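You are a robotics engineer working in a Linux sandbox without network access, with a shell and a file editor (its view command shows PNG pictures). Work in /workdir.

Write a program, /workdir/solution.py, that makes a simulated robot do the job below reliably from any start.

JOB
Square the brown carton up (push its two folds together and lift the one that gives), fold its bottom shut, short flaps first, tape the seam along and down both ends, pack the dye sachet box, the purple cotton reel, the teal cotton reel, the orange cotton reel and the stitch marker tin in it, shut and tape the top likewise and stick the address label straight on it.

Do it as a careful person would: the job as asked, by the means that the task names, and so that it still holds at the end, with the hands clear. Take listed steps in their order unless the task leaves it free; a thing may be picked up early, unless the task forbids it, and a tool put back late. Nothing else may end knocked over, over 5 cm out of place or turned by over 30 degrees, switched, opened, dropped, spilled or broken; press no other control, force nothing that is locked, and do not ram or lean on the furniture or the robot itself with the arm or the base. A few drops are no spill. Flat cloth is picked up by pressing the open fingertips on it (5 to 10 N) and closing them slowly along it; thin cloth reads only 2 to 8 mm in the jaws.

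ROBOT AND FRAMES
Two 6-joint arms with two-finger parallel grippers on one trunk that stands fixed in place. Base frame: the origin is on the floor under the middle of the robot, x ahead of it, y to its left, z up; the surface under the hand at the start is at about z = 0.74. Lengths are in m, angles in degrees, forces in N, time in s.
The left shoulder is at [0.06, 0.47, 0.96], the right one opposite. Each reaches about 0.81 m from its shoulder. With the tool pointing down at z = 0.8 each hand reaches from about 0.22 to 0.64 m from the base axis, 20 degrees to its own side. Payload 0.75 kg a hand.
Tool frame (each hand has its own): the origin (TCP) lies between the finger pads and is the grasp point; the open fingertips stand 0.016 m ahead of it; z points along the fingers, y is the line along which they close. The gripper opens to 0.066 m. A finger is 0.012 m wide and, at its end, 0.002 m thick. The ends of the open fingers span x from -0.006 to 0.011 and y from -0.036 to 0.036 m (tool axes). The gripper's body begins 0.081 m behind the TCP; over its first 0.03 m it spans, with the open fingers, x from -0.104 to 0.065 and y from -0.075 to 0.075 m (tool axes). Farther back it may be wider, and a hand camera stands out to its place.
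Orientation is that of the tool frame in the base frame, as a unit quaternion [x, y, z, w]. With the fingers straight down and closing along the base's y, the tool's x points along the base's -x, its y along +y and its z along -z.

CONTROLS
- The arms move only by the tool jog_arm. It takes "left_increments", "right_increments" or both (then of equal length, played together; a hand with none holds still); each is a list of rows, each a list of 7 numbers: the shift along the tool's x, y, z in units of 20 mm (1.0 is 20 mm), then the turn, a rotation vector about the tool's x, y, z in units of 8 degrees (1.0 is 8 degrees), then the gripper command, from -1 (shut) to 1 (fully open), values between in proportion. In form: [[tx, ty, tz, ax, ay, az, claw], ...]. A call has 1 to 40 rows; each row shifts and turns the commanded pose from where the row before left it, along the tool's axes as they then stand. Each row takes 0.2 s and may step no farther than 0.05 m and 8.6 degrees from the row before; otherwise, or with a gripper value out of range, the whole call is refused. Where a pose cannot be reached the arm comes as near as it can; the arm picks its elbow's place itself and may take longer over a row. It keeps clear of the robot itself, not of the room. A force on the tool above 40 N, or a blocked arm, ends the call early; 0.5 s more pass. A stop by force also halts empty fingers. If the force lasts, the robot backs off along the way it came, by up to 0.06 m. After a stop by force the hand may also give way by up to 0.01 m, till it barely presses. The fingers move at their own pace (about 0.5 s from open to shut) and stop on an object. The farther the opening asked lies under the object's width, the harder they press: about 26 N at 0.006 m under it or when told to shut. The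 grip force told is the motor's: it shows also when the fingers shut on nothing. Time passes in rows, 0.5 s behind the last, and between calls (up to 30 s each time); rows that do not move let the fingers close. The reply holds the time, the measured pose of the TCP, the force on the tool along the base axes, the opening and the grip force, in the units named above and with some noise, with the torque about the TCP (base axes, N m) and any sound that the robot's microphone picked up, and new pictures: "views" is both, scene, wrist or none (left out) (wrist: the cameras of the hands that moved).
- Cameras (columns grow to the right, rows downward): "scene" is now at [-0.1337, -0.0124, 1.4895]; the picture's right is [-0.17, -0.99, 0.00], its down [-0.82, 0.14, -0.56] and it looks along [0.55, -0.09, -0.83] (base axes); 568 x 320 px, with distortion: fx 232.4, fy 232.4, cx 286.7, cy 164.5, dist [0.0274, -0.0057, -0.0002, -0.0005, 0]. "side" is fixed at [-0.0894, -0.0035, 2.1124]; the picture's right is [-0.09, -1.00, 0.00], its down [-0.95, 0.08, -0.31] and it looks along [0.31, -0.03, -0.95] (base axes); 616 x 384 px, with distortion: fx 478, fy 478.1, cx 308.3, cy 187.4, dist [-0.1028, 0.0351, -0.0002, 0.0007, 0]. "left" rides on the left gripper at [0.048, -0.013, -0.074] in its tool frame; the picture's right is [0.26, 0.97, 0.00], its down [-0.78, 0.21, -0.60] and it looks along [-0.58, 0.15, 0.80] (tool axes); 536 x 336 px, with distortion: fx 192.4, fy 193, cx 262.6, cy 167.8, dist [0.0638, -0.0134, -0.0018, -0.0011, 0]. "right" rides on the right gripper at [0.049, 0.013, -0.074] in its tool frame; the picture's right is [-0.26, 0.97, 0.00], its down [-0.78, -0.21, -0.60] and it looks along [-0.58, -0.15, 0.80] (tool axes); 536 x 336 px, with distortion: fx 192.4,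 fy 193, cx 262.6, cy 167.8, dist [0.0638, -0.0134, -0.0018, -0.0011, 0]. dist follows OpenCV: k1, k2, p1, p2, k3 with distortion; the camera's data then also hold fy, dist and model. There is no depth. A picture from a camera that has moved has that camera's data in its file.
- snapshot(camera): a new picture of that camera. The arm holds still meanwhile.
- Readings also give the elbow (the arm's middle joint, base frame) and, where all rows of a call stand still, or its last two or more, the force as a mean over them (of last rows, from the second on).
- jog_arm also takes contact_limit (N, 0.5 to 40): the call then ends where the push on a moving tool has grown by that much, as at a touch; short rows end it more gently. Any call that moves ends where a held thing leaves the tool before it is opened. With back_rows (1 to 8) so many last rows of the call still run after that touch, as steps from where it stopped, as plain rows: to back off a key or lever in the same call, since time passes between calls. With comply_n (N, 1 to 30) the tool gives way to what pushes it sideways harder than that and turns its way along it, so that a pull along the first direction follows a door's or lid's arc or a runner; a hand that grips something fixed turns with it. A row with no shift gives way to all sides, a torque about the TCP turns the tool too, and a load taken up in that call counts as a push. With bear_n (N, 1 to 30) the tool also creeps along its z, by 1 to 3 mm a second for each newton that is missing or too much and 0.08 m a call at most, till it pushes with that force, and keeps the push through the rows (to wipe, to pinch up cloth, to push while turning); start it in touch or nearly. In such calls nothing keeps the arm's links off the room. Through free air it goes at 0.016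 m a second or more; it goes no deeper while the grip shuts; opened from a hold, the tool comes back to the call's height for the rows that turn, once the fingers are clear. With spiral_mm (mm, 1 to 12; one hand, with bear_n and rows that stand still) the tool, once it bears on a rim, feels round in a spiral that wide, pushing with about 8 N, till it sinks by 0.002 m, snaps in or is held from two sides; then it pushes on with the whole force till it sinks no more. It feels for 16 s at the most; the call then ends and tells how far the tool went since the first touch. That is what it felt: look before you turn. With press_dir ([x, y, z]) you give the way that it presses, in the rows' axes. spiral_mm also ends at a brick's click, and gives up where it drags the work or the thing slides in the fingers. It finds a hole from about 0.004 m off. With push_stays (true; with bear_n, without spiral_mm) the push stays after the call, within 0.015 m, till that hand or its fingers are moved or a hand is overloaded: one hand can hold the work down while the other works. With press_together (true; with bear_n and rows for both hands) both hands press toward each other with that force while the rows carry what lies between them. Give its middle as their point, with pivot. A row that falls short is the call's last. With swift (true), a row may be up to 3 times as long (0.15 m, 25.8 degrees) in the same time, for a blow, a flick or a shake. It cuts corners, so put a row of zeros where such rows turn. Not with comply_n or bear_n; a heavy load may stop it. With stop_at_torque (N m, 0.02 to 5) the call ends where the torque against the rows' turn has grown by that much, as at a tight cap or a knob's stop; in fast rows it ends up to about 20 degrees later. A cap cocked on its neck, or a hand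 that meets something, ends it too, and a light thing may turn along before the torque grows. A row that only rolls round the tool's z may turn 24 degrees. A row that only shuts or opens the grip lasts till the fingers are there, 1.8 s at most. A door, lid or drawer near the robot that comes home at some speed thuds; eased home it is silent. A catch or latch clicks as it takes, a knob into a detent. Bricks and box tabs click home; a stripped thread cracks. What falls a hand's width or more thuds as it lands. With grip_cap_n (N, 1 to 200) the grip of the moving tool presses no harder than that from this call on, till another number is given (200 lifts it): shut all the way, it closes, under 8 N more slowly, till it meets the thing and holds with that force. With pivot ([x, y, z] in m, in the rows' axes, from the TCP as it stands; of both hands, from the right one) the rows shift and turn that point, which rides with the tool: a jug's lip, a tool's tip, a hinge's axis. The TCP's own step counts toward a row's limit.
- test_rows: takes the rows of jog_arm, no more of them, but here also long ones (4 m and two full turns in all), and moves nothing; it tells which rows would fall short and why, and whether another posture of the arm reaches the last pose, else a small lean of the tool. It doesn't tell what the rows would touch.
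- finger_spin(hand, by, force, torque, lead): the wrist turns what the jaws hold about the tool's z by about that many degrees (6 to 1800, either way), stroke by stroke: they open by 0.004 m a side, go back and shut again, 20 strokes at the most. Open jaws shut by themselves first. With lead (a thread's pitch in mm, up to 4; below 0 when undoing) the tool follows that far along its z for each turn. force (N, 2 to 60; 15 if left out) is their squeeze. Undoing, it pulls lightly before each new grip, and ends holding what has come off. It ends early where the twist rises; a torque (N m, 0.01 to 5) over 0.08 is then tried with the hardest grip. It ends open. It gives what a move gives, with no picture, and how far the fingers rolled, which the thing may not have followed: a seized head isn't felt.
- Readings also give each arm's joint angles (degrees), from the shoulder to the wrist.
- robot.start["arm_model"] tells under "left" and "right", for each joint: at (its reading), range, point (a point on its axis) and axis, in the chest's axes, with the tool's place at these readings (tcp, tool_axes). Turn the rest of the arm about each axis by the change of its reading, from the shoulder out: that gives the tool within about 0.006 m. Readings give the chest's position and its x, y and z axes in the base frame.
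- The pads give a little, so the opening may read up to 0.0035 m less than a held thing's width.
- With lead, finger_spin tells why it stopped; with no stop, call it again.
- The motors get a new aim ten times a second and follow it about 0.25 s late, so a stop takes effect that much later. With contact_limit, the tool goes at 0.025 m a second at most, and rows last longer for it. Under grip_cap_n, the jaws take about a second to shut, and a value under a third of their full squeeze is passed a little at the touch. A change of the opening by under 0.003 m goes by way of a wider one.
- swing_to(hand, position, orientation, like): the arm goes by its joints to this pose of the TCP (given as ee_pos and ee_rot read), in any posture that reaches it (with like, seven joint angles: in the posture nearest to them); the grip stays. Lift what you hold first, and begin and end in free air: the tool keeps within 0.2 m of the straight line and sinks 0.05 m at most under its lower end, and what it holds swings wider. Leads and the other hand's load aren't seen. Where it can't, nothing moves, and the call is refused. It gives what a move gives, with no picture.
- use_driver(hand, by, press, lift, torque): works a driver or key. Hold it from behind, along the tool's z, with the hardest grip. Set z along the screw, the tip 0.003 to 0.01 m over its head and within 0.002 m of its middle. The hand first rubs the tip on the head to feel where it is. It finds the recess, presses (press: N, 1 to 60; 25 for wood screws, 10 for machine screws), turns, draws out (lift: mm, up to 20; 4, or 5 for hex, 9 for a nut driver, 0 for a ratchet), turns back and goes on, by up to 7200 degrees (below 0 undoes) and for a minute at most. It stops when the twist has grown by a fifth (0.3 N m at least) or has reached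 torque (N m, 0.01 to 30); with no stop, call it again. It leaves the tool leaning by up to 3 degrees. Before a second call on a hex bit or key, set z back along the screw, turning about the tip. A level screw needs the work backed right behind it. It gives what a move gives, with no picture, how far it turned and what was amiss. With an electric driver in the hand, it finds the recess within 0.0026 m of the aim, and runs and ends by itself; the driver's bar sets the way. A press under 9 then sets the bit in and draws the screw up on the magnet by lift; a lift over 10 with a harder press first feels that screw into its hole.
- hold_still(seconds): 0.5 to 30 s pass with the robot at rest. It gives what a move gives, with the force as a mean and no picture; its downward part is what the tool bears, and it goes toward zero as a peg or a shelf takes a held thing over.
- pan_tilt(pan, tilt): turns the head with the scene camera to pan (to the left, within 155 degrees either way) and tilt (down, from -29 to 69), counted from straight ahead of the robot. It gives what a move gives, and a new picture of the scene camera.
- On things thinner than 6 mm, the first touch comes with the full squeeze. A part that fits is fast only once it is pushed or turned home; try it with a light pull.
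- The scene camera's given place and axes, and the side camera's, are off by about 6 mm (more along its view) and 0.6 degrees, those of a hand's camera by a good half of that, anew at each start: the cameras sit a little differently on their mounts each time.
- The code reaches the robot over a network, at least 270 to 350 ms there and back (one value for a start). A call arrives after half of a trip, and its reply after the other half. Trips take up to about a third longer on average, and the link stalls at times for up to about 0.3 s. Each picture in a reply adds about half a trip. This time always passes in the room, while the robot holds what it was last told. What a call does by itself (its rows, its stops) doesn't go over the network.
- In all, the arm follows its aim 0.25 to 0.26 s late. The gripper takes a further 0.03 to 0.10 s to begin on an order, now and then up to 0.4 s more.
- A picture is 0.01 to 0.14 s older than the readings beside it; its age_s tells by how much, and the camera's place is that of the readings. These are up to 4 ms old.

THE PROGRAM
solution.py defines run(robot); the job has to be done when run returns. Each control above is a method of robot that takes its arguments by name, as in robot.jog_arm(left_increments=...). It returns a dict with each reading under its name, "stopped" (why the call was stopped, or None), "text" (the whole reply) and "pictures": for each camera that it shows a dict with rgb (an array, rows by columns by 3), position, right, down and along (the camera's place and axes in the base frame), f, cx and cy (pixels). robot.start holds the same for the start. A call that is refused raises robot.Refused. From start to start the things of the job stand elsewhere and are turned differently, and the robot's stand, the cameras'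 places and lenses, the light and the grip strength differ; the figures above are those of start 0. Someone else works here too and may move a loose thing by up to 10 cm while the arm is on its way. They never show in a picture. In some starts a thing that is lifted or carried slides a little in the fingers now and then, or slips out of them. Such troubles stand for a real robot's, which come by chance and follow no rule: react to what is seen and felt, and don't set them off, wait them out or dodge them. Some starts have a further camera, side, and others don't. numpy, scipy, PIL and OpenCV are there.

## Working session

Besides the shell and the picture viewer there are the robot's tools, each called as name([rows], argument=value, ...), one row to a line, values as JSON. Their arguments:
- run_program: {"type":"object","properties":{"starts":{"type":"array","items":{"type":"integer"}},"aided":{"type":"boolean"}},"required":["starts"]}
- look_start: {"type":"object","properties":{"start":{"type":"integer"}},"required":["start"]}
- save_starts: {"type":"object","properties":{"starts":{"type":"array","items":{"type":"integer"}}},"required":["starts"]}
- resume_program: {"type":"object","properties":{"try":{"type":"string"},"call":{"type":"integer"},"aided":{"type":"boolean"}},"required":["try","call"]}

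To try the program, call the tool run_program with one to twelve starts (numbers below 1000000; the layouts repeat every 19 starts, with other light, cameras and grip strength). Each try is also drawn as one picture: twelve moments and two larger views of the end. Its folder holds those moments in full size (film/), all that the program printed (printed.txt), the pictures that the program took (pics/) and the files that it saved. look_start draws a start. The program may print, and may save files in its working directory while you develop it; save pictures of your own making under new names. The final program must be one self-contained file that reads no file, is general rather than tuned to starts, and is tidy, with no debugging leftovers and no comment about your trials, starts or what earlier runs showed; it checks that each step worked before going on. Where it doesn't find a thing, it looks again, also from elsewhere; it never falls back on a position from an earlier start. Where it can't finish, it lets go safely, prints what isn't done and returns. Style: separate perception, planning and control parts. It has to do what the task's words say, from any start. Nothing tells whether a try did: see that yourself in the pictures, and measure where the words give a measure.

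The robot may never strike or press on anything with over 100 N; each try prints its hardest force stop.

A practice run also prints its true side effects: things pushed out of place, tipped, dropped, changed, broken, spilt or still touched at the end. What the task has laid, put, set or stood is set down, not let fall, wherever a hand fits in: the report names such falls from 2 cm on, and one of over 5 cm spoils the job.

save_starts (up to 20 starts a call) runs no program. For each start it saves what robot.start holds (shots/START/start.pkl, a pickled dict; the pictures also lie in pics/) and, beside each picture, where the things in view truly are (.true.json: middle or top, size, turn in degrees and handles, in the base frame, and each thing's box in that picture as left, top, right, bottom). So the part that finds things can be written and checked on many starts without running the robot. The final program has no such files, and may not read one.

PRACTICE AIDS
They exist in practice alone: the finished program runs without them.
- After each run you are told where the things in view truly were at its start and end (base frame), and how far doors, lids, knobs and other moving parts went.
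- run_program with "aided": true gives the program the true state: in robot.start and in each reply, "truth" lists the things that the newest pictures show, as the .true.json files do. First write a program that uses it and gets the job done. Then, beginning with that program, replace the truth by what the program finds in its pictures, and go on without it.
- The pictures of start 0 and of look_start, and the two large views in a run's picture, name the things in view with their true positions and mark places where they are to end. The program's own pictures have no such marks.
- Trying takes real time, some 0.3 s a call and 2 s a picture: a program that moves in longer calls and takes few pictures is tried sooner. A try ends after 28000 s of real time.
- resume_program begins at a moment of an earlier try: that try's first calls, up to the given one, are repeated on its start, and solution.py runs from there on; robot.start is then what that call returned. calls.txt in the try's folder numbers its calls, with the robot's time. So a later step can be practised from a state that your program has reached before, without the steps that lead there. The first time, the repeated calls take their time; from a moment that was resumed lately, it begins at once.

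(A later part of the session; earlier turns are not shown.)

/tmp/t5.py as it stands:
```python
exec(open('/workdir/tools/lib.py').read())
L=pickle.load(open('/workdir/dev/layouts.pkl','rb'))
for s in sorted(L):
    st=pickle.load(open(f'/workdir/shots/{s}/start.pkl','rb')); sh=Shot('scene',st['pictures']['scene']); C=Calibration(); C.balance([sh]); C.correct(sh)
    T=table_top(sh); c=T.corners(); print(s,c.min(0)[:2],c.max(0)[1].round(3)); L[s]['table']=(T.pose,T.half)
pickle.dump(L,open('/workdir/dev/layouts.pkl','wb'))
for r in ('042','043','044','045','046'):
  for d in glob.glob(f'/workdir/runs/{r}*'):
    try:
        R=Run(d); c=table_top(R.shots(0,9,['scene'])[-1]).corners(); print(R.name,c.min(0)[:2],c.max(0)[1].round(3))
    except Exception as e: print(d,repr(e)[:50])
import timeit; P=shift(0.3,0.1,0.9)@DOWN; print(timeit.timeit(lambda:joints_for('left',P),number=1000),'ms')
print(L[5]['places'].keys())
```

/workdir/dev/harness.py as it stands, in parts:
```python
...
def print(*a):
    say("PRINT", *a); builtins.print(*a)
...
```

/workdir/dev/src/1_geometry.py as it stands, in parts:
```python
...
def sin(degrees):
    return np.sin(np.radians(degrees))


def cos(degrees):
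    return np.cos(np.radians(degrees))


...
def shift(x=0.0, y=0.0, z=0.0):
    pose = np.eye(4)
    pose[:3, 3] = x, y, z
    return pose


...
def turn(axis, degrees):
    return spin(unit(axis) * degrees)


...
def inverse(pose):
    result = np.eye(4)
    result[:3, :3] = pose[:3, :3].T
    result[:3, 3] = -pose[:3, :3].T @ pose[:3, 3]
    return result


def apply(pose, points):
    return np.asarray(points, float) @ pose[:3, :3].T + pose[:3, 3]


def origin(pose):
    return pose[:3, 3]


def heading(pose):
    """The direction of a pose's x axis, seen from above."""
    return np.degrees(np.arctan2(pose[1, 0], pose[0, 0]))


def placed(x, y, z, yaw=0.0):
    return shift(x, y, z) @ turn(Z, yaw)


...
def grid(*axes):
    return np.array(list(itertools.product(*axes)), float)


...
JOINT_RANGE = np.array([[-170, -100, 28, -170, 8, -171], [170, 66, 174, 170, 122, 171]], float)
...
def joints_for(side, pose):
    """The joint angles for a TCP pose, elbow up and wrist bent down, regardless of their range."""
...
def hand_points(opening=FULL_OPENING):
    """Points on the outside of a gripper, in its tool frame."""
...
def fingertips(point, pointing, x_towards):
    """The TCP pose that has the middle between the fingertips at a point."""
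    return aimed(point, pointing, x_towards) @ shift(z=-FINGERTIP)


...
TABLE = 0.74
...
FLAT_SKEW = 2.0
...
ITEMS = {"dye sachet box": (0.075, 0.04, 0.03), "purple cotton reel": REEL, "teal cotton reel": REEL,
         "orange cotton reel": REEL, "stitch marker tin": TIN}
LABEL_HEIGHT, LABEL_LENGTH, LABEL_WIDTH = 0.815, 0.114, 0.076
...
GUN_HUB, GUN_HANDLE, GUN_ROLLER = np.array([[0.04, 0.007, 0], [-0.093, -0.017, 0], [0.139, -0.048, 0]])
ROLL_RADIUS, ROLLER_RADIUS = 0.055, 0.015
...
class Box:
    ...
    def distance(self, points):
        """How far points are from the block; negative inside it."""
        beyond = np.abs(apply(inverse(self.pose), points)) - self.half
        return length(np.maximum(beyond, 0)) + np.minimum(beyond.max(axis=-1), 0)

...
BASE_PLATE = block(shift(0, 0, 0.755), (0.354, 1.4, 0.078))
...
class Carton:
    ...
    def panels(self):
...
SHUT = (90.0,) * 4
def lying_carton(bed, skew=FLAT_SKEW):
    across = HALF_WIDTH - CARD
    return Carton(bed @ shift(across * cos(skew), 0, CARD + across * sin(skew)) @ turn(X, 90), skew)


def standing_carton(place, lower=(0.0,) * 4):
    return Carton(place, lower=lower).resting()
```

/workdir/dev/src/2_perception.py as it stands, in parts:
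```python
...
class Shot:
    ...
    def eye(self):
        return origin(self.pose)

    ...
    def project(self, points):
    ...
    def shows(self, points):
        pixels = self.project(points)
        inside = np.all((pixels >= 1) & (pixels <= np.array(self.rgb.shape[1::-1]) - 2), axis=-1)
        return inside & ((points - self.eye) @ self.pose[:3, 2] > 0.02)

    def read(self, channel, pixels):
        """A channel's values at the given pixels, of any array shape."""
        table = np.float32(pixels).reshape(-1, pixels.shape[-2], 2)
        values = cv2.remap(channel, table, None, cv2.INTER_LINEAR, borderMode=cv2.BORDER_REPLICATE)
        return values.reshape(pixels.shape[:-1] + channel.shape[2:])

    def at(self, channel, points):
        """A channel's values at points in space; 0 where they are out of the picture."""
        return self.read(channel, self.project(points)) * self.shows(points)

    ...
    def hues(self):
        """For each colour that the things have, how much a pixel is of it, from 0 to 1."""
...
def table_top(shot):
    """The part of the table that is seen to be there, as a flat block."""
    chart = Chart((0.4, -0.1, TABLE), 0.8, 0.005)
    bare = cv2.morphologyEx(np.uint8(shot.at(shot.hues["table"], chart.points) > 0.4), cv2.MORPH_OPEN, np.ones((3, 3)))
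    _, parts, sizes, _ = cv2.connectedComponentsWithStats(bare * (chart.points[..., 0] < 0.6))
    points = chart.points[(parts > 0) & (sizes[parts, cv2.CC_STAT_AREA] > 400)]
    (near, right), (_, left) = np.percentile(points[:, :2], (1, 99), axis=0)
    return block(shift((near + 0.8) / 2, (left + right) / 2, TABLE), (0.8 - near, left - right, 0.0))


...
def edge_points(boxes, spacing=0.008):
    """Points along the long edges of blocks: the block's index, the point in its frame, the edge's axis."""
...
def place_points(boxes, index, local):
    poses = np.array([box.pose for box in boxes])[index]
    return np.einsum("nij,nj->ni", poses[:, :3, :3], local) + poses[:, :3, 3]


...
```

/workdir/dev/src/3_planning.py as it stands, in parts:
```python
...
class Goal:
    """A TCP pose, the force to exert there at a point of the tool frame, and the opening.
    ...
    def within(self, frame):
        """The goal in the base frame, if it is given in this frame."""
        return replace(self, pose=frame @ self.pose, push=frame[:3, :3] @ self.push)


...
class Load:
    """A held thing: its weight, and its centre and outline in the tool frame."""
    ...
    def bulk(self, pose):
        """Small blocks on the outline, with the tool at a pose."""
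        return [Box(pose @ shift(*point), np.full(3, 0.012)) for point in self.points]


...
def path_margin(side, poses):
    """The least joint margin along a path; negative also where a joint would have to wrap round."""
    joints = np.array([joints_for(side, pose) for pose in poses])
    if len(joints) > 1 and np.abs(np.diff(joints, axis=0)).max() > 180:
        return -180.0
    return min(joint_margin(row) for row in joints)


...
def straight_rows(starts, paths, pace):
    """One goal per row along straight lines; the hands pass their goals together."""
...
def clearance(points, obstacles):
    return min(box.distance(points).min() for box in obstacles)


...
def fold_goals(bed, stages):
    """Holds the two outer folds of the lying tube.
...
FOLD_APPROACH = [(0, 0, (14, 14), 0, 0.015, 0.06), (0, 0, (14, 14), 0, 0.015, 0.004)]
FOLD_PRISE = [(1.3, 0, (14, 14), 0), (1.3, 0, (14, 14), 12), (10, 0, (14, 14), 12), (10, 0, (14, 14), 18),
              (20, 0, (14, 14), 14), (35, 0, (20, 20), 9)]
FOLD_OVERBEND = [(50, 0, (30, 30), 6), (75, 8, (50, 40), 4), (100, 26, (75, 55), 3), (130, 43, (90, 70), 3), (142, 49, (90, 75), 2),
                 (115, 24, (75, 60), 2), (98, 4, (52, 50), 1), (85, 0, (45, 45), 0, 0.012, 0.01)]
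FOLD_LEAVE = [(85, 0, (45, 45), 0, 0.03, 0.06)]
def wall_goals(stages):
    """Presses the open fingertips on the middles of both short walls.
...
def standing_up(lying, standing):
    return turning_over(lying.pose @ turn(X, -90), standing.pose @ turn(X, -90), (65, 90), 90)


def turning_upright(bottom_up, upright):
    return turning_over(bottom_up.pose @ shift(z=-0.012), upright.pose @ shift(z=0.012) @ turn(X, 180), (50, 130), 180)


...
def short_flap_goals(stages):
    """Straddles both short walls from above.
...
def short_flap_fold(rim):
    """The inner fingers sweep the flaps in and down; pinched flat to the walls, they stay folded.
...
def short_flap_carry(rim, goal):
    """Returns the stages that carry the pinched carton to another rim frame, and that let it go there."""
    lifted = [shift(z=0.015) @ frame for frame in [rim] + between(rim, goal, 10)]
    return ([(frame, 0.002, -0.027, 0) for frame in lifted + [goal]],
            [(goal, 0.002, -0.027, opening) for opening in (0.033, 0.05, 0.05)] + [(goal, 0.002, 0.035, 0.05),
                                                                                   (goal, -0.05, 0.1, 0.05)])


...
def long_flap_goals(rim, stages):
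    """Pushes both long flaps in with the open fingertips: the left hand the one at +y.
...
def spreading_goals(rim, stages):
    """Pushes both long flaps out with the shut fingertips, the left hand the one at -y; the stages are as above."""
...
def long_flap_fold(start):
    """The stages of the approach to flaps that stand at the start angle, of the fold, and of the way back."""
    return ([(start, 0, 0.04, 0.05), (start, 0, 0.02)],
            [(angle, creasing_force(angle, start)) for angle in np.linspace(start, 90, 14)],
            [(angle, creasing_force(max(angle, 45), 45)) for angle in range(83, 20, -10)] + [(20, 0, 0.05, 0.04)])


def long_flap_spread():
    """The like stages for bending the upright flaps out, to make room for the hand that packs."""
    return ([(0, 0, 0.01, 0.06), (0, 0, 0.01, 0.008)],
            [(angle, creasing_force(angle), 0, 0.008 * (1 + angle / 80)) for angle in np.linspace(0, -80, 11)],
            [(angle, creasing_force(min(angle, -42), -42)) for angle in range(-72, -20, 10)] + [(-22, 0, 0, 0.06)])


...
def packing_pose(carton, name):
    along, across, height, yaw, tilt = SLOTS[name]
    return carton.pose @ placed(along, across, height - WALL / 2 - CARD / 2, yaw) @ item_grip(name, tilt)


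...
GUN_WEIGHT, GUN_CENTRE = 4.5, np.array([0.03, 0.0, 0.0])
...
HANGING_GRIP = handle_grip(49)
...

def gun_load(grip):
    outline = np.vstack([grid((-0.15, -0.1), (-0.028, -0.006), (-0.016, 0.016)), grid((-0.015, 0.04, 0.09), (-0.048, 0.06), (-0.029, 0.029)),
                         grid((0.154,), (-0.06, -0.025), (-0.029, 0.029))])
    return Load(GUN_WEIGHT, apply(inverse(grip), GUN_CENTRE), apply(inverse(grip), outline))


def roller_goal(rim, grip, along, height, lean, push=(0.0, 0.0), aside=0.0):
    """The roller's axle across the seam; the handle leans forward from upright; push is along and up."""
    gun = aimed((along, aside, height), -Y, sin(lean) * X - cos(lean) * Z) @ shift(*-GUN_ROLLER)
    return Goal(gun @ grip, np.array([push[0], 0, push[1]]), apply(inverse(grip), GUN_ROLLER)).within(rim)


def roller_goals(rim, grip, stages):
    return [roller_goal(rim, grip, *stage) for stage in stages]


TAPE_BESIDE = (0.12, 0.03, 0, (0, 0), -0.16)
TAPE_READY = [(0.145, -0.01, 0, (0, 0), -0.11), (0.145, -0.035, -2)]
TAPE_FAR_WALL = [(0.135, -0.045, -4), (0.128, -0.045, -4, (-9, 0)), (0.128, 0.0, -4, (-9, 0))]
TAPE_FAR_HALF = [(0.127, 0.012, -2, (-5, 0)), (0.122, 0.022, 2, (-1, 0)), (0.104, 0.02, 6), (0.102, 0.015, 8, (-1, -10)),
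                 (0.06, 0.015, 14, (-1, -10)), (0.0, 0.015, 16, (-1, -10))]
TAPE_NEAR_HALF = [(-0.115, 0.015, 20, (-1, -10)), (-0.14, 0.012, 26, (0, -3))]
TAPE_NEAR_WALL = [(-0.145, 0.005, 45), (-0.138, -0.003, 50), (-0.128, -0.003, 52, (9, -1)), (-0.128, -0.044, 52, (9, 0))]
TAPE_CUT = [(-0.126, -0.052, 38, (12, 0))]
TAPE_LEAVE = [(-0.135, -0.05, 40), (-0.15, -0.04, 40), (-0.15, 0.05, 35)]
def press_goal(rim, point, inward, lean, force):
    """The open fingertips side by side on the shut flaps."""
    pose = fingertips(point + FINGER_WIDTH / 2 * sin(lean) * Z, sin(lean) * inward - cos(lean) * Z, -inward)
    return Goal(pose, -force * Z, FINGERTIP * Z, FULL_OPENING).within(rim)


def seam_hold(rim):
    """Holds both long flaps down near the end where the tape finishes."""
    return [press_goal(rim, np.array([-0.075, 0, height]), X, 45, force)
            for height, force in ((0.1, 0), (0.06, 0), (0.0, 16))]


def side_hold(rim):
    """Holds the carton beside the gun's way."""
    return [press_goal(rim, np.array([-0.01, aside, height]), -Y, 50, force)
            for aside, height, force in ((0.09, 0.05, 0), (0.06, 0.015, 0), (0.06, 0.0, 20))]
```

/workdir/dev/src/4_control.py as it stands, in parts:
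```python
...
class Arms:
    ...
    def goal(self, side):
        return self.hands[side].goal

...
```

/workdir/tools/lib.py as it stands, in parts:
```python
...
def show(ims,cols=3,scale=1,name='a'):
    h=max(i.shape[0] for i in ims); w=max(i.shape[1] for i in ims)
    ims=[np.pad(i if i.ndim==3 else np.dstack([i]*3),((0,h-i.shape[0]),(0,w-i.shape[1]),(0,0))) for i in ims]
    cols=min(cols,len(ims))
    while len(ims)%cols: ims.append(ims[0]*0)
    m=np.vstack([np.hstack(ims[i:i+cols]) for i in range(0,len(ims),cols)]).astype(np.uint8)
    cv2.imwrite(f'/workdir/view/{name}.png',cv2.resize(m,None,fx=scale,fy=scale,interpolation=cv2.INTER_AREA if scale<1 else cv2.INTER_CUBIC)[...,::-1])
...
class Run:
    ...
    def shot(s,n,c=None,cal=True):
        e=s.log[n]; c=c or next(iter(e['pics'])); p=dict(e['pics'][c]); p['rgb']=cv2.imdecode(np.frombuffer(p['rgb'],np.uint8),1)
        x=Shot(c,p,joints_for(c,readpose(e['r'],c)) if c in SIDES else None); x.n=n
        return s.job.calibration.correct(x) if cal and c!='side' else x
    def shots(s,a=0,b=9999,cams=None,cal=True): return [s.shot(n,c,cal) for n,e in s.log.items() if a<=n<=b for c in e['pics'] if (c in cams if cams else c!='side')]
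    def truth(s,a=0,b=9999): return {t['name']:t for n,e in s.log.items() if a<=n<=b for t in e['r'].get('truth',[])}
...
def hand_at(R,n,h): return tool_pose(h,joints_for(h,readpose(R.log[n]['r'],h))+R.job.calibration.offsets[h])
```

```bash
cd /workdir && python3 - <<'EOF'
p='/workdir/dev/src/2_perception.py'; s=open(p).read()
s=s.replace('''    bare = cv2.morphologyEx(np.uint8(shot.at(shot.hues["table"], chart.points) > 0.4), cv2.MORPH_OPEN, np.ones((3, 3)))
    _, parts, sizes, _ = cv2.connectedComponentsWithStats(bare * (chart.points[..., 0] < 0.6))
''','''    bare = (shot.at(shot.hues["table"] * (shot.light > 0.58), chart.points) > 0.4) & (np.abs(chart.points[..., 0] - 0.4) < 0.2)
    _, parts, sizes, _ = cv2.connectedComponentsWithStats(cv2.morphologyEx(np.uint8(bare), cv2.MORPH_OPEN, np.ones((3, 3))))
''')
open(p,'w').write(s)
p='/workdir/dev/src/3_planning.py'; s=open(p).read()
s+='''

# ---- The label -----------------------------------------------------------------------
# Its frame has x from the end that stands out of the feeder to the other end.

LABEL_ON_RIM = shift(y=0.03)
PINCHED = 0.014 - LABEL_LENGTH / 2


def label_goals(frame, askew, stages):
    """The left hand's fingers above one another; a stage gives their tips' place along and above the label, their pitch and the opening."""
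    return [Goal(shift(along, 0, height) @ turn(Z, askew) @ fingertips((0, 0, 0), cos(pitch) * X - sin(pitch) * Z, Y), opening=opening).within(frame)
            for along, height, pitch, opening in stages]


LABEL_APPROACH = [(PINCHED - 0.04, 0.06, 15, 0.02), (PINCHED - 0.03, 0, 15, 0.02)]
LABEL_PINCH = [(PINCHED, 0, 15, 0.02)] + [(PINCHED, 0, 15, 0.0)] * 4
LABEL_PEEL = [(PINCHED - 0.005, 0.02, 15, 0.0), (PINCHED - 0.01, 0.05, 15, 0.0), (PINCHED - 0.03, 0.11, 15, 0.0)]
LABEL_ARRIVE = [(-0.034, 0.1, 15, 0.0), (-0.034, 0.06, 15, 0.0)]
LABEL_LAY = [(-0.034, 0.044, 15, 0.0), (-0.039, 0.03, 17, 0.0), (-0.0425, 0.016, 21, 0.0), (PINCHED, 0.007, 26, 0.0)]
LABEL_LEAVE = [(PINCHED, 0.01, 26, 0.008)] * 3 + [(-0.085, 0.012, 26, 0.008), (-0.11, 0.06, 26, 0.008)]
LABEL_LOAD = Load(0.0, np.zeros(3), grid((-0.038, 0.038), (0, -0.03), (0.06, 0.11)))


def smoothing_goals(frame, stages):
    """The right hand's fingertips side by side on the label; a stage gives their place, their force and the opening."""
    return [replace(press_goal(frame, np.array([along, 0, height]), -X, 25, force), opening=opening)
            for along, height, force, opening in stages]


SMOOTH_READY = [(0.11, 0.07, 0, 0.045)]
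SMOOTH_HOLD = [(0.02, 0.04, 0, 0.045), (0.02, 0.012, 0, 0.045), (0.02, 0, 20, 0.045)]


# ---- Choosing the places of the work -------------------------------------------------

@dataclass(frozen=True)
class Sweep:
    """What some work needs round its place: the hands' poses, and points that hands, gun and carton pass through."""
    paths: list
    points: np.ndarray

    @classmethod
    def of(cls, cartons, *works, held=()):
        """Each work is a path of goals for one hand or both; held lists the points of what the right one holds in the last."""
        paths, points = [], [place_points(carton.panels(), *edge_points(carton.panels(), 0.02)[:2]) for carton in cartons]
        for work in works:
            for side, goals in work.items():
                paths.append((side, [goal.pose for goal in goals]))
                for row in straight_rows({side: goals[0]}, {side: goals}, (0.03, 12))[side]:
                    points.append(apply(row.pose, hand_points(row.opening or 0.0)))
                    if work is works[-1] and len(held):
                        points.append(apply(row.pose, held))
        return cls(paths, np.unique(np.round(np.vstack(points) / 0.004), axis=0) * 0.004)

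    def margin(self, place):
        return min(path_margin(side, [place @ pose for pose in poses]) for side, poses in self.paths)

    def room(self, place, obstacles):
        return clearance(apply(place, self.points), obstacles)


def squaring_sweep():
    bed = np.eye(4)
    tube = lying_carton(bed, 87)
    return Sweep.of([lying_carton(bed, skew) for skew in (FLAT_SKEW, 45, 87)],
                    fold_goals(bed, FOLD_APPROACH + FOLD_PRISE + FOLD_OVERBEND + FOLD_LEAVE),
                    wall_goals(standing_up(tube, tube)[0]))


def on_table(upper, lower):
    """The standing carton, in the frame of its place."""
    carton = replace(standing_carton(np.eye(4), lower), upper=upper)
    return replace(carton, pose=shift(z=-TABLE) @ carton.pose)


def packing_sweep():
    tube, upright, spread = on_table((0,) * 4, (0,) * 4), on_table((0,) * 4, SHUT), on_table((-80, 0, -80, 0), SHUT)
    slots = [{"left": [Goal(shift(z=height) @ packing_pose(upright, name)) for height in (0.09, 0)]} for name in ITEMS]
    return Sweep.of([tube, upright, spread], wall_goals(standing_up(tube, tube)[3]), wall_goals(turning_upright(upright, upright)[3]),
                    spreading_goals(upright.rim, sum(long_flap_spread(), [])), *slots,
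                    *(short_flap_goals(sum(short_flap_fold(carton.rim), [])) for carton in (tube, upright)))


def taping_sweep():
    tube, upright = on_table(SHUT, (0,) * 4), on_table(SHUT, SHUT)
    works, gun = [wall_goals(turning_upright(tube, tube)[0])], []
    for rim in (tube.rim, upright.rim):
        works += [short_flap_goals(short_flap_carry(rim, rim)[1]), long_flap_goals(rim, sum(long_flap_fold(0 if rim is tube.rim else -37), [])),
                  {"left": seam_hold(rim)}, {"left": side_hold(rim)}]
        gun += roller_goals(rim, HANGING_GRIP, [TAPE_BESIDE] + TAPE_READY + TAPE_FAR_WALL + TAPE_FAR_HALF + TAPE_NEAR_HALF + TAPE_NEAR_WALL + TAPE_CUT + TAPE_LEAVE)
    return Sweep.of([tube, upright], *works, {"right": gun}, held=gun_load(HANGING_GRIP).points)
'''
open(p,'w').write(s)
EOF
python3 /tmp/t5.py | awk '{printf "%s; ", $0}'; cat > /tmp/t6.py <<'EOF'
exec(open('/workdir/tools/lib.py').read())
S=taping_sweep(); print(len(S.points),len(S.paths))
for yaw in (-30,-35,-40,-45,-50):
    print('yaw',yaw)
    for x in (0.31,0.33,0.35,0.37):
        row=[]
        for y in (-0.04,-0.07,-0.1,-0.13,-0.16):
            pl=placed(x,y,TABLE,yaw); m=[path_margin(s,[pl@p for p in ps]) for s,ps in S.paths]; k=int(np.argmin(m))
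            row.append('%4.0f(%2d%s)%4.0f'%(m[k],k,S.paths[k][0][0],1000*S.room(pl,[BASE_PLATE])))
        print(x,' |'.join(row))
EOF
python3 /tmp/t6.py
```

```text
0 [ 0.22 -0.81] 0.365; 1 [ 0.235 -0.655] 0.47; 2 [ 0.23  -0.735] 0.435; 3 [ 0.225 -0.845] 0.29; 4 [ 0.21 -0.86] 0.32; 5 [ 0.235 -0.895] 0.265; 6 [ 0.22 -0.77] 0.375; 7 [ 0.22 -0.66] 0.435; 8 [ 0.225 -0.75 ] 0.425; 9 [ 0.23 -0.69] 0.49; 10 [ 0.23  -0.835] 0.34; 11 [ 0.235 -0.805] 0.375; 12 [ 0.23 -0.8 ] 0.38; 13 [ 0.225 -0.895] 0.275; 14 [ 0.22 -0.78] 0.405; 15 [ 0.28 -0.7 ] 0.48; 16 [ 0.215 -0.89 ] 0.28; 17 [ 0.27 -0.8 ] 0.365; 18 [ 0.24 -0.68] 0.425; /workdir/runs/042_start2 TypeError('list indices must be integers or slices; /workdir/runs/042_start15 TypeError('list indices must be integers or slices; /workdir/runs/043_start15 TypeError('list indices must be integers or slices; 044_start13 [ 0.215 -0.895] 0.69; 044_start5 [ 0.22  -0.895] 0.685; 045_start5 [ 0.23  -0.895] 0.265; 045_start13 [ 0.225 -0.895] 0.28; 046_start15 [ 0.27  -0.715] 0.47; 0.04352126500089071 ms; dict_keys(['dye sachet box', 'purple cotton reel', 'teal cotton reel', 'orange cotton reel', 'stitch marker tin', 'address label', 'tape gun', 'leaflet']); 15973 15
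yaw -30
0.31    6( 1r)  -9 |   6(11r)  -9 |   4(11r)  -9 | -16( 2l)  -9 | -16( 2l)  -9
0.33  -16( 1r)  -1 |   1( 1r)  -1 |  -1( 2l)  -1 | -16( 2l)  -1 | -16( 2l)  -1
0.35  -16( 1r)   8 | -16( 1r)   8 | -16( 2l)   8 | -16( 2l)   8 | -16( 2l)   8
0.37  -16( 1r)  24 | -16( 1r)  24 | -16( 1r)  24 | -16( 1r)  24 | -16( 1r)  24
yaw -35
0.31  -13(14r)  -5 |   6(11r)  -5 |   4(11r)  -5 | -16( 2l)  -5 | -16( 2l)  -5
0.33   -6(14r)  -1 |   6(11r)  -1 |   5(11r)  -1 | -16( 2l)  -1 | -16( 2l)  -1
0.35  -16( 1r)  12 |   5( 1r)  12 |   1( 2l)  12 | -16( 2l)  12 | -16( 2l)  12
0.37  -16( 1r)  28 | -16( 1r)  28 | -16( 4l)  28 | -16( 2l)  28 | -16( 2l)  28
yaw -40
0.31  -16(14r)  -5 |  -6(14r)  -5 |   5(11r)  -5 | -16( 2l)  -5 | -16( 2l)  -5
0.33  -16(14r)   6 |  -3(14r)   6 |  -6( 4l)   6 | -16( 2l)   6 | -16( 2l)   6
0.35  -16(14r)  18 |  -3( 4l)  18 | -16( 4l)  18 | -16( 2l)  18 | -16( 2l)  18
0.37  -16(14r)  31 | -16( 4l)  31 | -16( 4l)  31 | -16( 2l)  31 | -16( 2l)  31
yaw -45
0.31  -16(14r)  -3 | -16(14r)  -3 | -16( 4l)  -3 | -16( 4l)  -3 | -16( 2l)  -3
0.33  -16(14r)   9 | -16( 4l)   9 | -16( 4l)   9 | -16( 2l)   9 | -16( 2l)   9
0.35  -16( 4l)  27 | -16( 4l)  27 | -16( 4l)  27 | -16( 2l)  27 | -16( 2l)  27
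0.37  -16( 4l)  32 | -16( 4l)  32 | -16( 4l)  32 | -16( 2l)  32 | -16( 2l)  32
yaw -50
0.31  -16( 4l)  -0 | -16( 4l)  -0 | -16( 4l)  -0 | -16( 4l)  -0 | -16( 2l)  -0
0.33  -16( 4l)  17 | -16( 4l)  17 | -16( 4l)  17 | -16( 4l)  17 | -16( 2l)  17
0.35  -16( 4l)  31 | -16( 4l)  31 | -16( 4l)  31 | -16( 2l)  31 | -16( 2l)  31
0.37  -16( 4l)  37 | -16( 4l)  37 | -16( 4l)  37 | -16( 2l)  37 | -16( 2l)  37
```

```bash
cd /workdir && cat > /tmp/t6.py <<'EOF'
exec(open('/workdir/tools/lib.py').read())
L=pickle.load(open('/workdir/dev/layouts.pkl','rb'))
S=taping_sweep()
C=[placed(x,y,TABLE,yaw) for x,y,yaw in grid(np.arange(0.3,0.37,0.01),np.arange(-0.13,-0.03,0.01),range(-44,-27,2))]
C=[(c,S.margin(c)) for c in C]; C=[(c,m) for c,m in C if m>2]; print(len(C))
for s,d in sorted(L.items()):
    P=d['places']; F={n:bulk(n,P[n]) for n in ('leaflet','address label')}; F['plate']=BASE_PLATE
    sc=[(min(S.room(c,[b]) + (0.008 if n=='plate' else 0) for n,b in F.items()),i) for i,(c,m) in enumerate(C)]; r,i=max(sc); c=C[i][0]
    out=[]
    for n,b in F.items():
        D=b.distance(apply(c,S.points)); k=D.argmin(); out.append('%s %d %s'%(n[:4],D[k]*1000,np.round(S.points[k]*1000).astype(int) if D[k]<0.012 else ''))
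    print(s,origin(c)[:2],round(heading(c)),round(C[i][1]),*out)
EOF
python3 /tmp/t6.py
```

```text
170
0 [ 0.34 -0.07] -38 6 leaf 18  addr 42  plat 8 [-180  -28  100]
1 [ 0.35 -0.07] -38 6 leaf 19  addr 65  plat 15 
2 [ 0.34 -0.07] -38 6 leaf 24  addr 53  plat 8 [-180  -28  100]
3 [ 0.34 -0.1 ] -36 5 leaf 20  addr 14  plat 7 [-180  -28  100]
4 [ 0.36 -0.08] -36 4 leaf 27  addr 29  plat 22 
5 [ 0.32 -0.08] -40 6 leaf 9 [316  36 232] addr 36  plat -1 [-168  -28   92]
6 [ 0.31 -0.09] -42 4 leaf 17  addr 41  plat -4 [-160  -28   88]
7 [ 0.35 -0.07] -38 6 leaf 38  addr 53  plat 15 
8 [ 0.36 -0.08] -36 4 leaf 32  addr 53  plat 22 
9 [ 0.35 -0.07] -38 6 leaf 19  addr 63  plat 15 
10 [ 0.36 -0.08] -36 4 leaf 46  addr 29  plat 22 
11 [ 0.32 -0.08] -40 6 leaf 12  addr 41  plat -1 [-168  -28   92]
12 [ 0.33 -0.08] -40 7 leaf 15  addr 35  plat 6 [-168  -28   92]
13 [ 0.31 -0.11] -36 3 leaf 43  addr 3 [80 80  0] plat -5 [-160  -28   88]
14 [ 0.36 -0.08] -36 4 leaf 40  addr 53  plat 22 
15 [ 0.36 -0.08] -36 4 leaf 98  addr 68  plat 22 
16 [ 0.31 -0.09] -42 4 leaf 17  addr 42  plat -4 [-160  -28   88]
17 [ 0.36 -0.08] -36 4 leaf 24  addr 53  plat 22 
18 [ 0.33 -0.08] -40 7 leaf 15  addr 53  plat 6 [-168  -28   92]
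```

```bash
cd /workdir && cat > /tmp/t7.py <<'EOF'
exec(open('/workdir/tools/lib.py').read())
R=Run('058'); S=[s for s in R.shots(245,263,['right'])]
J=R.at(14); G=J.places['tape gun']@shift(z=0.029)
print([s.n for s in S])
s=S[1] if len(S)>1 else S[0]
ims=[]
for s in S[:3]:
  for h in (0.0,):
    P=apply(G,np.array([[(x,y,h) for x in np.arange(-0.17,0.18,0.0006)] for y in np.arange(0.09,-0.09,-0.0006)])); ims.append((s.read(s.rgb,s.project(P))*s.shows(P)[...,None]).astype(np.uint8))
R=Run('059'); s=R.shot(280,'scene'); u=s.project(origin(hand_at(R,280,'right'))+(0,0,-0.09)).astype(int)
ims.append(cv2.resize(s.rgb[max(0,u[1]-50):u[1]+50,u[0]-97:u[0]+97],None,fx=3,fy=3,interpolation=cv2.INTER_CUBIC))
show(ims,2)
EOF
python3 /tmp/t7.py
```

```text
[248, 251, 261]
```

View /workdir/view/a.png

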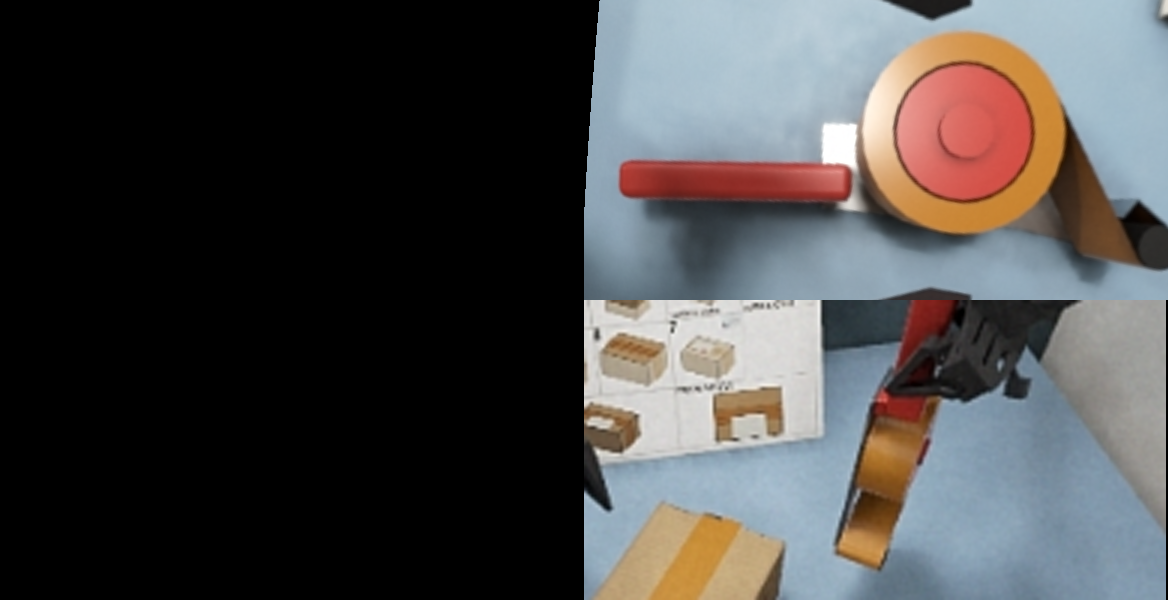

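```bash
cd /workdir && python3 - <<'EOF'
p='/workdir/dev/src/3_planning.py'; s=open(p).read()
a=s.index('def gun_load(grip):'); b=s.index('def roller_goal(')
s=s[:a]+'''def gun_load(grip):
    def drum(centre, radius, half, count):
        return np.array([centre + (radius * cos(angle), radius * sin(angle), side)
                         for angle in np.arange(count) * 360 / count for side in (-half, half)])

    outline = np.vstack([grid((-0.15, -0.1), (-0.028, -0.006), (-0.016, 0.016)), drum(GUN_HUB, ROLL_RADIUS, 0.025, 12),
                         drum(GUN_ROLLER, ROLLER_RADIUS, 0.028, 6), [(0.09, -0.052, -0.029)]])
    return Load(GUN_WEIGHT, apply(inverse(grip), GUN_CENTRE), apply(inverse(grip), outline))


'''+s[b:]
a=s.index('def taping_sweep():')
s=s[:a]+'''def taping_sweep(bottom_up):
    carton = on_table(SHUT, (0,) * 4 if bottom_up else SHUT)
    rim, label = carton.rim, carton.rim @ LABEL_ON_RIM
    works = [short_flap_goals(short_flap_carry(rim, rim)[1]), long_flap_goals(rim, sum(long_flap_fold(0 if bottom_up else -37), [])),
             {"left": seam_hold(rim)}, {"left": side_hold(rim)}]
    if bottom_up:
        works.append(wall_goals(turning_upright(carton, carton)[0]))
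    else:
        works += [{"left": label_goals(label, 0, LABEL_ARRIVE + LABEL_LAY + LABEL_LEAVE)}, {"right": smoothing_goals(label, SMOOTH_READY + SMOOTH_HOLD)}]
    stages = [TAPE_BESIDE] + TAPE_READY + TAPE_FAR_WALL + TAPE_FAR_HALF + TAPE_NEAR_HALF + TAPE_NEAR_WALL + TAPE_CUT + TAPE_LEAVE
    return Sweep.of([carton], *works, {"right": roller_goals(rim, HANGING_GRIP, stages)}, held=gun_load(HANGING_GRIP).points)
'''
s=s.replace('''        return cls(paths, np.unique(np.round(np.vstack(points) / 0.004), axis=0) * 0.004)''','''        points = np.vstack(points)
        return cls(paths, points[np.unique(np.round(points / 0.012), axis=0, return_index=True)[1]])''')
open(p,'w').write(s)
EOF
cat > /tmp/t6.py <<'EOF'
exec(open('/workdir/tools/lib.py').read())
L=pickle.load(open('/workdir/dev/layouts.pkl','rb'))
for bu in (True,False):
  S=taping_sweep(bu)
  C=[placed(x,y,TABLE,yaw) for x,y,yaw in grid(np.arange(0.28,0.39,0.01),np.arange(-0.17,-0.02,0.01),range(-56,-23,2))]
  C=[(c,S.margin(c)) for c in C]; C=[(c,m) for c,m in C if m>3]; print(len(C),len(S.points),np.array([[*origin(c)[:2],heading(c)] for c,m in C]).min(0),np.array([[*origin(c)[:2],heading(c)] for c,m in C]).max(0))
  for s,d in sorted(L.items()):
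    if s not in (0,3,5,6,11,12,13,16,18): continue
    P=d['places']; F={n:bulk(n,P[n]) for n in ('leaflet','address label')}; F['plate']=BASE_PLATE
    sc=[(S.room(c,F.values()),i) for i,(c,m) in enumerate(C)]; r,i=max(sc); c=C[i][0]
    out=[]
    for n,b in F.items():
        D=b.distance(apply(c,S.points)); k=D.argmin(); out.append('%s %d %s'%(n[:4],D[k]*1000,np.round(S.points[k]*1000).astype(int) if D[k]<0.015 else ''))
    print(s,origin(c)[:2],round(heading(c)),round(C[i][1]),*out)
EOF
time python3 /tmp/t6.py
```

```text
296 5751 [  0.28  -0.12 -44.  ] [  0.36  -0.02 -24.  ]
0 [ 0.33 -0.08] -40 7 leaf 33  addr 114  plat 18 
3 [ 0.33 -0.1 ] -38 6 leaf 35  addr 22  plat 18 
5 [ 0.32 -0.08] -40 6 leaf 9 [317  35 232] addr 72  plat 8 [-110  -78   81]
6 [ 0.32 -0.1 ] -40 4 leaf 2 [317  35 232] addr 87  plat 8 [-110  -78   81]
11 [ 0.32 -0.08] -40 6 leaf 12 [317  35 232] addr 86  plat 8 [-110  -78   81]
12 [ 0.33 -0.08] -40 7 leaf 15  addr 64  plat 18 
13 [ 0.32 -0.11] -38 5 leaf 39  addr 0 [75 78  0] plat 8 [-110  -78   81]
16 [ 0.32 -0.1 ] -40 4 leaf 2 [317  35 232] addr 39  plat 8 [-110  -78   81]
18 [ 0.33 -0.08] -40 7 leaf 15  addr 129  plat 18 
653 6367 [  0.28  -0.14 -48.  ] [  0.37  -0.02 -24.  ]
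0 [ 0.36 -0.05] -40 7 leaf 27  addr 45  plat 21 
3 [ 0.36 -0.11] -34 3 leaf 21  addr 14 [-11  76   0] plat 8 [-222   12   99]
5 [ 0.34 -0.06] -42 6 leaf 17  addr 29  plat 8 [-222   12   99]
6 [ 0.34 -0.08] -42 4 leaf 7 [250  25 137] addr 30  plat 8 [-222   12   99]
11 [ 0.34 -0.06] -42 6 leaf 12 [242  25 123] addr 30  plat 8 [-222   12   99]
12 [ 0.35 -0.06] -42 4 leaf 20  addr 29  plat 17 
13 [ 0.32 -0.11] -42 3 leaf 71  addr 8 [59 78  2] plat 1 [-165  -28   61]
16 [ 0.34 -0.08] -42 4 leaf 7 [250  25 137] addr 16  plat 8 [-222   12   99]
18 [ 0.35 -0.06] -42 4 leaf 27  addr 53  plat 17 
real	0m39.451s
user	0m39.496s
sys	0m0.080s
```

```bash
cd /workdir && python3 - <<'EOF'
p='/workdir/dev/src/3_planning.py'; s=open(p).read()
s=s.replace('''            [(goal, 0.002, -0.027, opening) for opening in (0.033, 0.05, 0.05)] + [(goal, 0.002, 0.035, 0.05),
                                                                                   (goal, -0.05, 0.1, 0.05)])''','''            [(goal, 0.002, -0.027, opening) for opening in (0.033, 0.05, 0.05)] + [(goal, 0.002, 0.03, 0.05), (goal, -0.06, 0.04, 0.05)])''')
open(p,'w').write(s)
EOF
cat > /tmp/t8.py <<'EOF'
exec(open('/workdir/tools/lib.py').read())
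for bu in (True,False):
  S=taping_sweep(bu)
  for yaw in (-35,-40,-45,-50):
    for x in (0.31,0.33,0.35):
        row=[]
        for y in (-0.06,-0.09,-0.12,-0.15,-0.18):
            pl=placed(x,y,TABLE,yaw); best=[]
            for k,(s,ps) in enumerate(S.paths):
                J=np.array([joints_for(s,pl@p) for p in ps]); M=np.minimum(J-JOINT_RANGE[0],JOINT_RANGE[1]-J); i,j=np.unravel_index(M.argmin(),M.shape); best.append((M.min(),k,s[0],i,j+1))
            row.append('%4.0f p%d%s#%-2d q%d'%min(best))
        print(yaw,x,' |'.join(row))
EOF
python3 /tmp/t8.py
```

```text
-35 0.31   11 p8r#21 q3 |  18 p7r#1  q2 |  -8 p0l#3  q3 | -16 p0l#0  q3 | -16 p0l#0  q3
-35 0.33   11 p7r#1  q2 |  14 p7r#1  q2 | -16 p0l#3  q3 | -16 p0l#0  q3 | -16 p0l#0  q3
-35 0.35    1 p7r#0  q3 |   9 p7r#1  q2 | -16 p0l#3  q3 | -16 p0l#0  q3 | -16 p0l#0  q3
-40 0.31  -16 p8r#14 q3 |  12 p8r#21 q3 |  -2 p2l#23 q3 | -16 p0l#0  q3 | -16 p0l#0  q3
-40 0.33  -16 p8r#21 q3 |   2 p2l#0  q3 | -16 p2l#0  q3 | -16 p0l#0  q3 | -16 p0l#0  q3
-40 0.35  -16 p8r#21 q3 | -16 p2l#0  q3 | -16 p0l#3  q3 | -16 p0l#0  q3 | -16 p0l#0  q3
-45 0.31  -16 p8r#14 q3 | -16 p2l#0  q3 | -16 p2l#0  q3 | -16 p0l#3  q3 | -16 p0l#0  q3
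-45 0.33  -16 p2l#0  q3 | -16 p2l#0  q3 | -16 p2l#0  q3 | -16 p0l#0  q3 | -16 p0l#0  q3
-45 0.35  -16 p2l#0  q3 | -16 p2l#0  q3 | -16 p2l#0  q3 | -16 p0l#0  q3 | -16 p0l#0  q3
-50 0.31  -16 p2l#0  q3 | -16 p2l#0  q3 | -16 p2l#0  q3 | -16 p0l#3  q3 | -16 p0l#0  q3
-50 0.33  -16 p2l#0  q3 | -16 p2l#0  q3 | -16 p2l#0  q3 | -16 p0l#3  q3 | -16 p0l#0  q3
-50 0.35  -16 p2l#0  q3 | -16 p2l#0  q3 | -16 p2l#0  q3 | -16 p0l#0  q3 | -16 p0l#0  q3
-35 0.31    6 p3r#1  q5 |   5 p3r#15 q5 |   3 p3r#15 q5 | -16 p0l#3  q3 | -16 p0l#0  q3
-35 0.33    6 p3r#1  q5 |   5 p3r#15 q5 |   4 p3r#15 q5 | -16 p0l#0  q3 | -16 p0l#0  q3
-35 0.35    6 p3r#1  q5 |   6 p3r#1  q5 |   2 p2l#15 q2 | -16 p0l#0  q3 | -16 p0l#0  q3
-40 0.31    8 p3r#15 q5 |   6 p3r#15 q5 |   3 p3r#15 q5 |  -8 p0l#3  q3 | -16 p0l#0  q3
-40 0.33    8 p3r#1  q5 |   6 p3r#15 q5 |   1 p2l#15 q2 | -16 p0l#3  q3 | -16 p0l#0  q3
-40 0.35    7 p3r#1  q5 |   3 p2l#0  q2 | -16 p2l#0  q3 | -16 p0l#0  q3 | -16 p0l#0  q3
-45 0.31  -16 p8r#14 q3 |   5 p2l#0  q2 | -16 p2l#0  q3 | -16 p2l#0  q3 | -16 p0l#0  q3
-45 0.33  -16 p8r#14 q3 | -16 p2l#0  q3 | -16 p2l#0  q3 | -16 p2l#0  q3 | -16 p0l#0  q3
-45 0.35  -16 p2l#0  q3 | -16 p2l#0  q3 | -16 p2l#0  q3 | -16 p0l#3  q3 | -16 p0l#0  q3
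-50 0.31  -16 p2l#0  q3 | -16 p2l#0  q3 | -16 p2l#0  q3 | -16 p2l#0  q3 | -16 p0l#0  q3
-50 0.33  -16 p2l#0  q3 | -16 p2l#0  q3 | -16 p2l#0  q3 | -16 p2l#0  q3 | -16 p0l#0  q3
-50 0.35  -16 p2l#0  q3 | -16 p2l#0  q3 | -16 p2l#0  q3 | -16 p2l#0  q3 | -16 p0l#0  q3
```

```bash
cd /workdir && cat > /tmp/t8.py <<'EOF'
exec(open('/workdir/tools/lib.py').read())
T=Run('060').truth(); print({k:v for k,v in T['label feeder'].items() if k!='box'}, {k:v for k,v in T['leaflet'].items() if k!='box'})
def table(S,yaws,xs,ys):
  for yaw in yaws:
    for x in xs:
        row=[]
        for y in ys:
            pl=placed(x,y,TABLE,yaw); best=[]
            for k,(s,ps) in enumerate(S.paths):
                J=np.array([joints_for(s,pl@p) for p in ps]); M=np.minimum(J-JOINT_RANGE[0],JOINT_RANGE[1]-J); i,j=np.unravel_index(M.argmin(),M.shape); best.append((M.min(),k,s[0],i,j+1))
            row.append('%4.0f p%-2d%s#%-2d q%d'%min(best))
        print(yaw,x,' |'.join(row), round(S.room(pl,[BASE_PLATE]),3))
print('pack'); table(packing_sweep(),(-70,-80,-90,-100),(0.28,0.31,0.34,0.37),(0.05,0.02,-0.01,-0.04,-0.07))
EOF
sed -i 's/^def squaring_sweep():/def squaring_sweep():/' dev/src/3_planning.py; python3 - <<'EOF'
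p='/workdir/dev/src/3_planning.py'; s=open(p).read()
s=s.replace('''    bed = np.eye(4)
    tube = lying_carton(bed, 87)
''','''    bed = np.eye(4)
    tube = lying_carton(bed, 87)
''')
open(p,'w').write(s)
EOF
cat >> /tmp/t8.py <<'EOF'
print('square'); table(squaring_sweep(),(-75,-90,-100),(0.33,0.37,0.41,0.45),(0.0,-0.08,-0.14,-0.18,-0.22,-0.26))
EOF
python3 /tmp/t8.py
```

```text
{'name': 'label feeder', 'centre': [0.588, 0.23, 0.777], 'size': [0.12, 0.118, 0.075], 'yaw': -90.0, 'tilt': 0, 'foot_top_z': [0.74, 0.815]} {'name': 'leaflet', 'centre': [0.741, -0.12, 0.873], 'size': [0.42, 0.193, 0.265], 'yaw': -90.0, 'tilt': 0, 'foot_top_z': [0.74, 1.005]}
pack
-70 0.28  -16 p5 r#0  q3 | -16 p5 r#5  q3 | -16 p5 r#19 q3 |  -2 p0 l#0  q4 | -16 p7 l#0  q3 -0.021
-70 0.31  -16 p5 r#0  q3 | -16 p5 r#0  q3 | -16 p5 r#6  q3 | -16 p5 r#19 q3 | -16 p7 l#0  q3 -0.005
-70 0.34  -16 p5 r#0  q3 | -16 p5 r#0  q3 | -16 p5 r#0  q3 | -16 p5 r#6  q3 | -16 p5 r#10 q3 0.012
-70 0.37  -16 p5 r#0  q3 | -16 p5 r#0  q3 | -16 p5 r#0  q3 | -16 p5 r#0  q3 | -16 p5 r#5  q3 0.027
-80 0.28  -16 p5 r#6  q3 | -16 p5 r#19 q3 |  10 p7 l#1  q2 |   2 p7 l#1  q2 | -16 p7 l#0  q3 -0.001
-80 0.31  -16 p5 r#0  q3 | -16 p5 r#7  q3 | -16 p5 r#19 q3 | -16 p7 l#0  q3 | -16 p7 l#0  q3 0.015
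-80 0.34  -16 p5 r#0  q3 | -16 p5 r#0  q3 | -16 p5 r#7  q3 | -16 p5 r#19 q3 | -16 p7 l#0  q3 0.021
-80 0.37  -16 p5 r#0  q3 | -16 p5 r#0  q3 | -16 p5 r#0  q3 | -16 p5 r#6  q3 | -16 p5 r#10 q3 0.034
-90 0.28   -3 p5 r#19 q3 |  16 p7 l#1  q2 |  10 p7 l#1  q2 |  -1 p7 l#0  q3 | -16 p7 l#0  q3 0.015
-90 0.31  -16 p5 r#9  q3 |  -1 p5 r#19 q3 |   6 p7 l#1  q2 | -16 p7 l#0  q3 | -16 p7 l#0  q3 0.021
-90 0.34  -16 p5 r#0  q3 | -16 p5 r#8  q3 |  -5 p7 l#0  q3 | -16 p7 l#0  q3 | -16 p7 l#0  q3 0.024
-90 0.37  -16 p5 r#0  q3 | -16 p5 r#0  q3 | -16 p5 r#8  q3 | -16 p5 r#19 q3 | -16 p6 l#0  q3 0.047
-100 0.28   14 p4 l#12 q5 |  15 p7 l#1  q2 |   9 p7 l#1  q2 |  -5 p7 l#0  q3 | -16 p7 l#0  q3 -0.001
-100 0.31    8 p5 r#19 q3 |  12 p7 l#1  q2 |   5 p7 l#1  q2 | -16 p7 l#0  q3 | -16 p7 l#0  q3 0.015
-100 0.34  -16 p5 r#19 q3 |   8 p5 r#19 q3 |  -8 p7 l#0  q3 | -16 p7 l#0  q3 | -16 p6 l#0  q3 0.021
-100 0.37  -16 p5 r#5  q3 | -16 p5 r#19 q3 | -16 p7 l#0  q3 | -16 p7 l#0  q3 | -16 p6 l#0  q3 0.034
square
-75 0.33   -3 p0 l#13 q6 |  -1 p0 l#13 q6 |   0 p0 l#11 q6 |   0 p0 l#11 q6 |  -1 p0 l#15 q5 | -16 p0 l#2  q3 0.005
-75 0.37    1 p0 l#13 q6 |   4 p0 l#13 q6 |   4 p0 l#11 q6 |   4 p0 l#15 q5 |  -1 p0 l#2  q2 | -16 p0 l#0  q3 0.045
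-75 0.41    6 p0 l#13 q6 |   8 p0 l#11 q6 |   9 p0 l#15 q5 |   4 p0 l#2  q2 | -16 p0 l#2  q3 | -16 p0 l#0  q3 0.085
-75 0.45   12 p0 l#11 q6 |  13 p0 l#11 q6 |   7 p0 l#2  q2 |  -5 p0 l#2  q2 | -16 p0 l#0  q3 | -16 p0 l#0  q3 0.125
-90 0.33    8 p0 l#13 q6 |   9 p3 r#1  q6 |   8 p3 r#1  q6 |   8 p3 r#1  q6 |   0 p0 l#2  q2 | -16 p0 l#0  q3 0.027
-90 0.37   14 p0 l#13 q6 |  15 p3 r#1  q6 |  13 p0 l#2  q2 |   5 p0 l#2  q2 | -16 p0 l#2  q3 | -16 p0 l#0  q3 0.067
-90 0.41   20 p0 l#11 q6 |  17 p0 l#2  q2 |   8 p0 l#2  q2 |  -3 p0 l#2  q2 | -16 p0 l#0  q3 | -16 p0 l#0  q3 0.107
-90 0.45   21 p0 l#11 q2 |  12 p0 l#2  q2 |  -0 p0 l#2  q2 | -16 p0 l#0  q3 | -16 p0 l#0  q3 | -19 p0 l#11 q2 0.147
-100 0.33    3 p3 r#1  q6 |  -1 p3 r#1  q6 |  -2 p3 r#1  q6 |  -1 p3 r#1  q6 |  -9 p0 l#2  q2 | -16 p0 l#0  q3 -0.003
-100 0.37    8 p3 r#1  q6 |   6 p3 r#1  q6 |   5 p3 r#1  q6 |  -1 p0 l#2  q2 | -16 p0 l#0  q3 | -16 p0 l#0  q3 0.026
-100 0.41   15 p3 r#1  q6 |  12 p3 r#1  q6 |   2 p0 l#2  q2 | -16 p0 l#0  q3 | -16 p0 l#0  q3 | -19 p0 l#14 q2 0.066
-100 0.45   15 p0 l#14 q2 |   6 p0 l#2  q2 | -16 p0 l#2  q3 | -16 p0 l#0  q3 | -19 p0 l#11 q2 | -19 p0 l#13 q2 0.106
```

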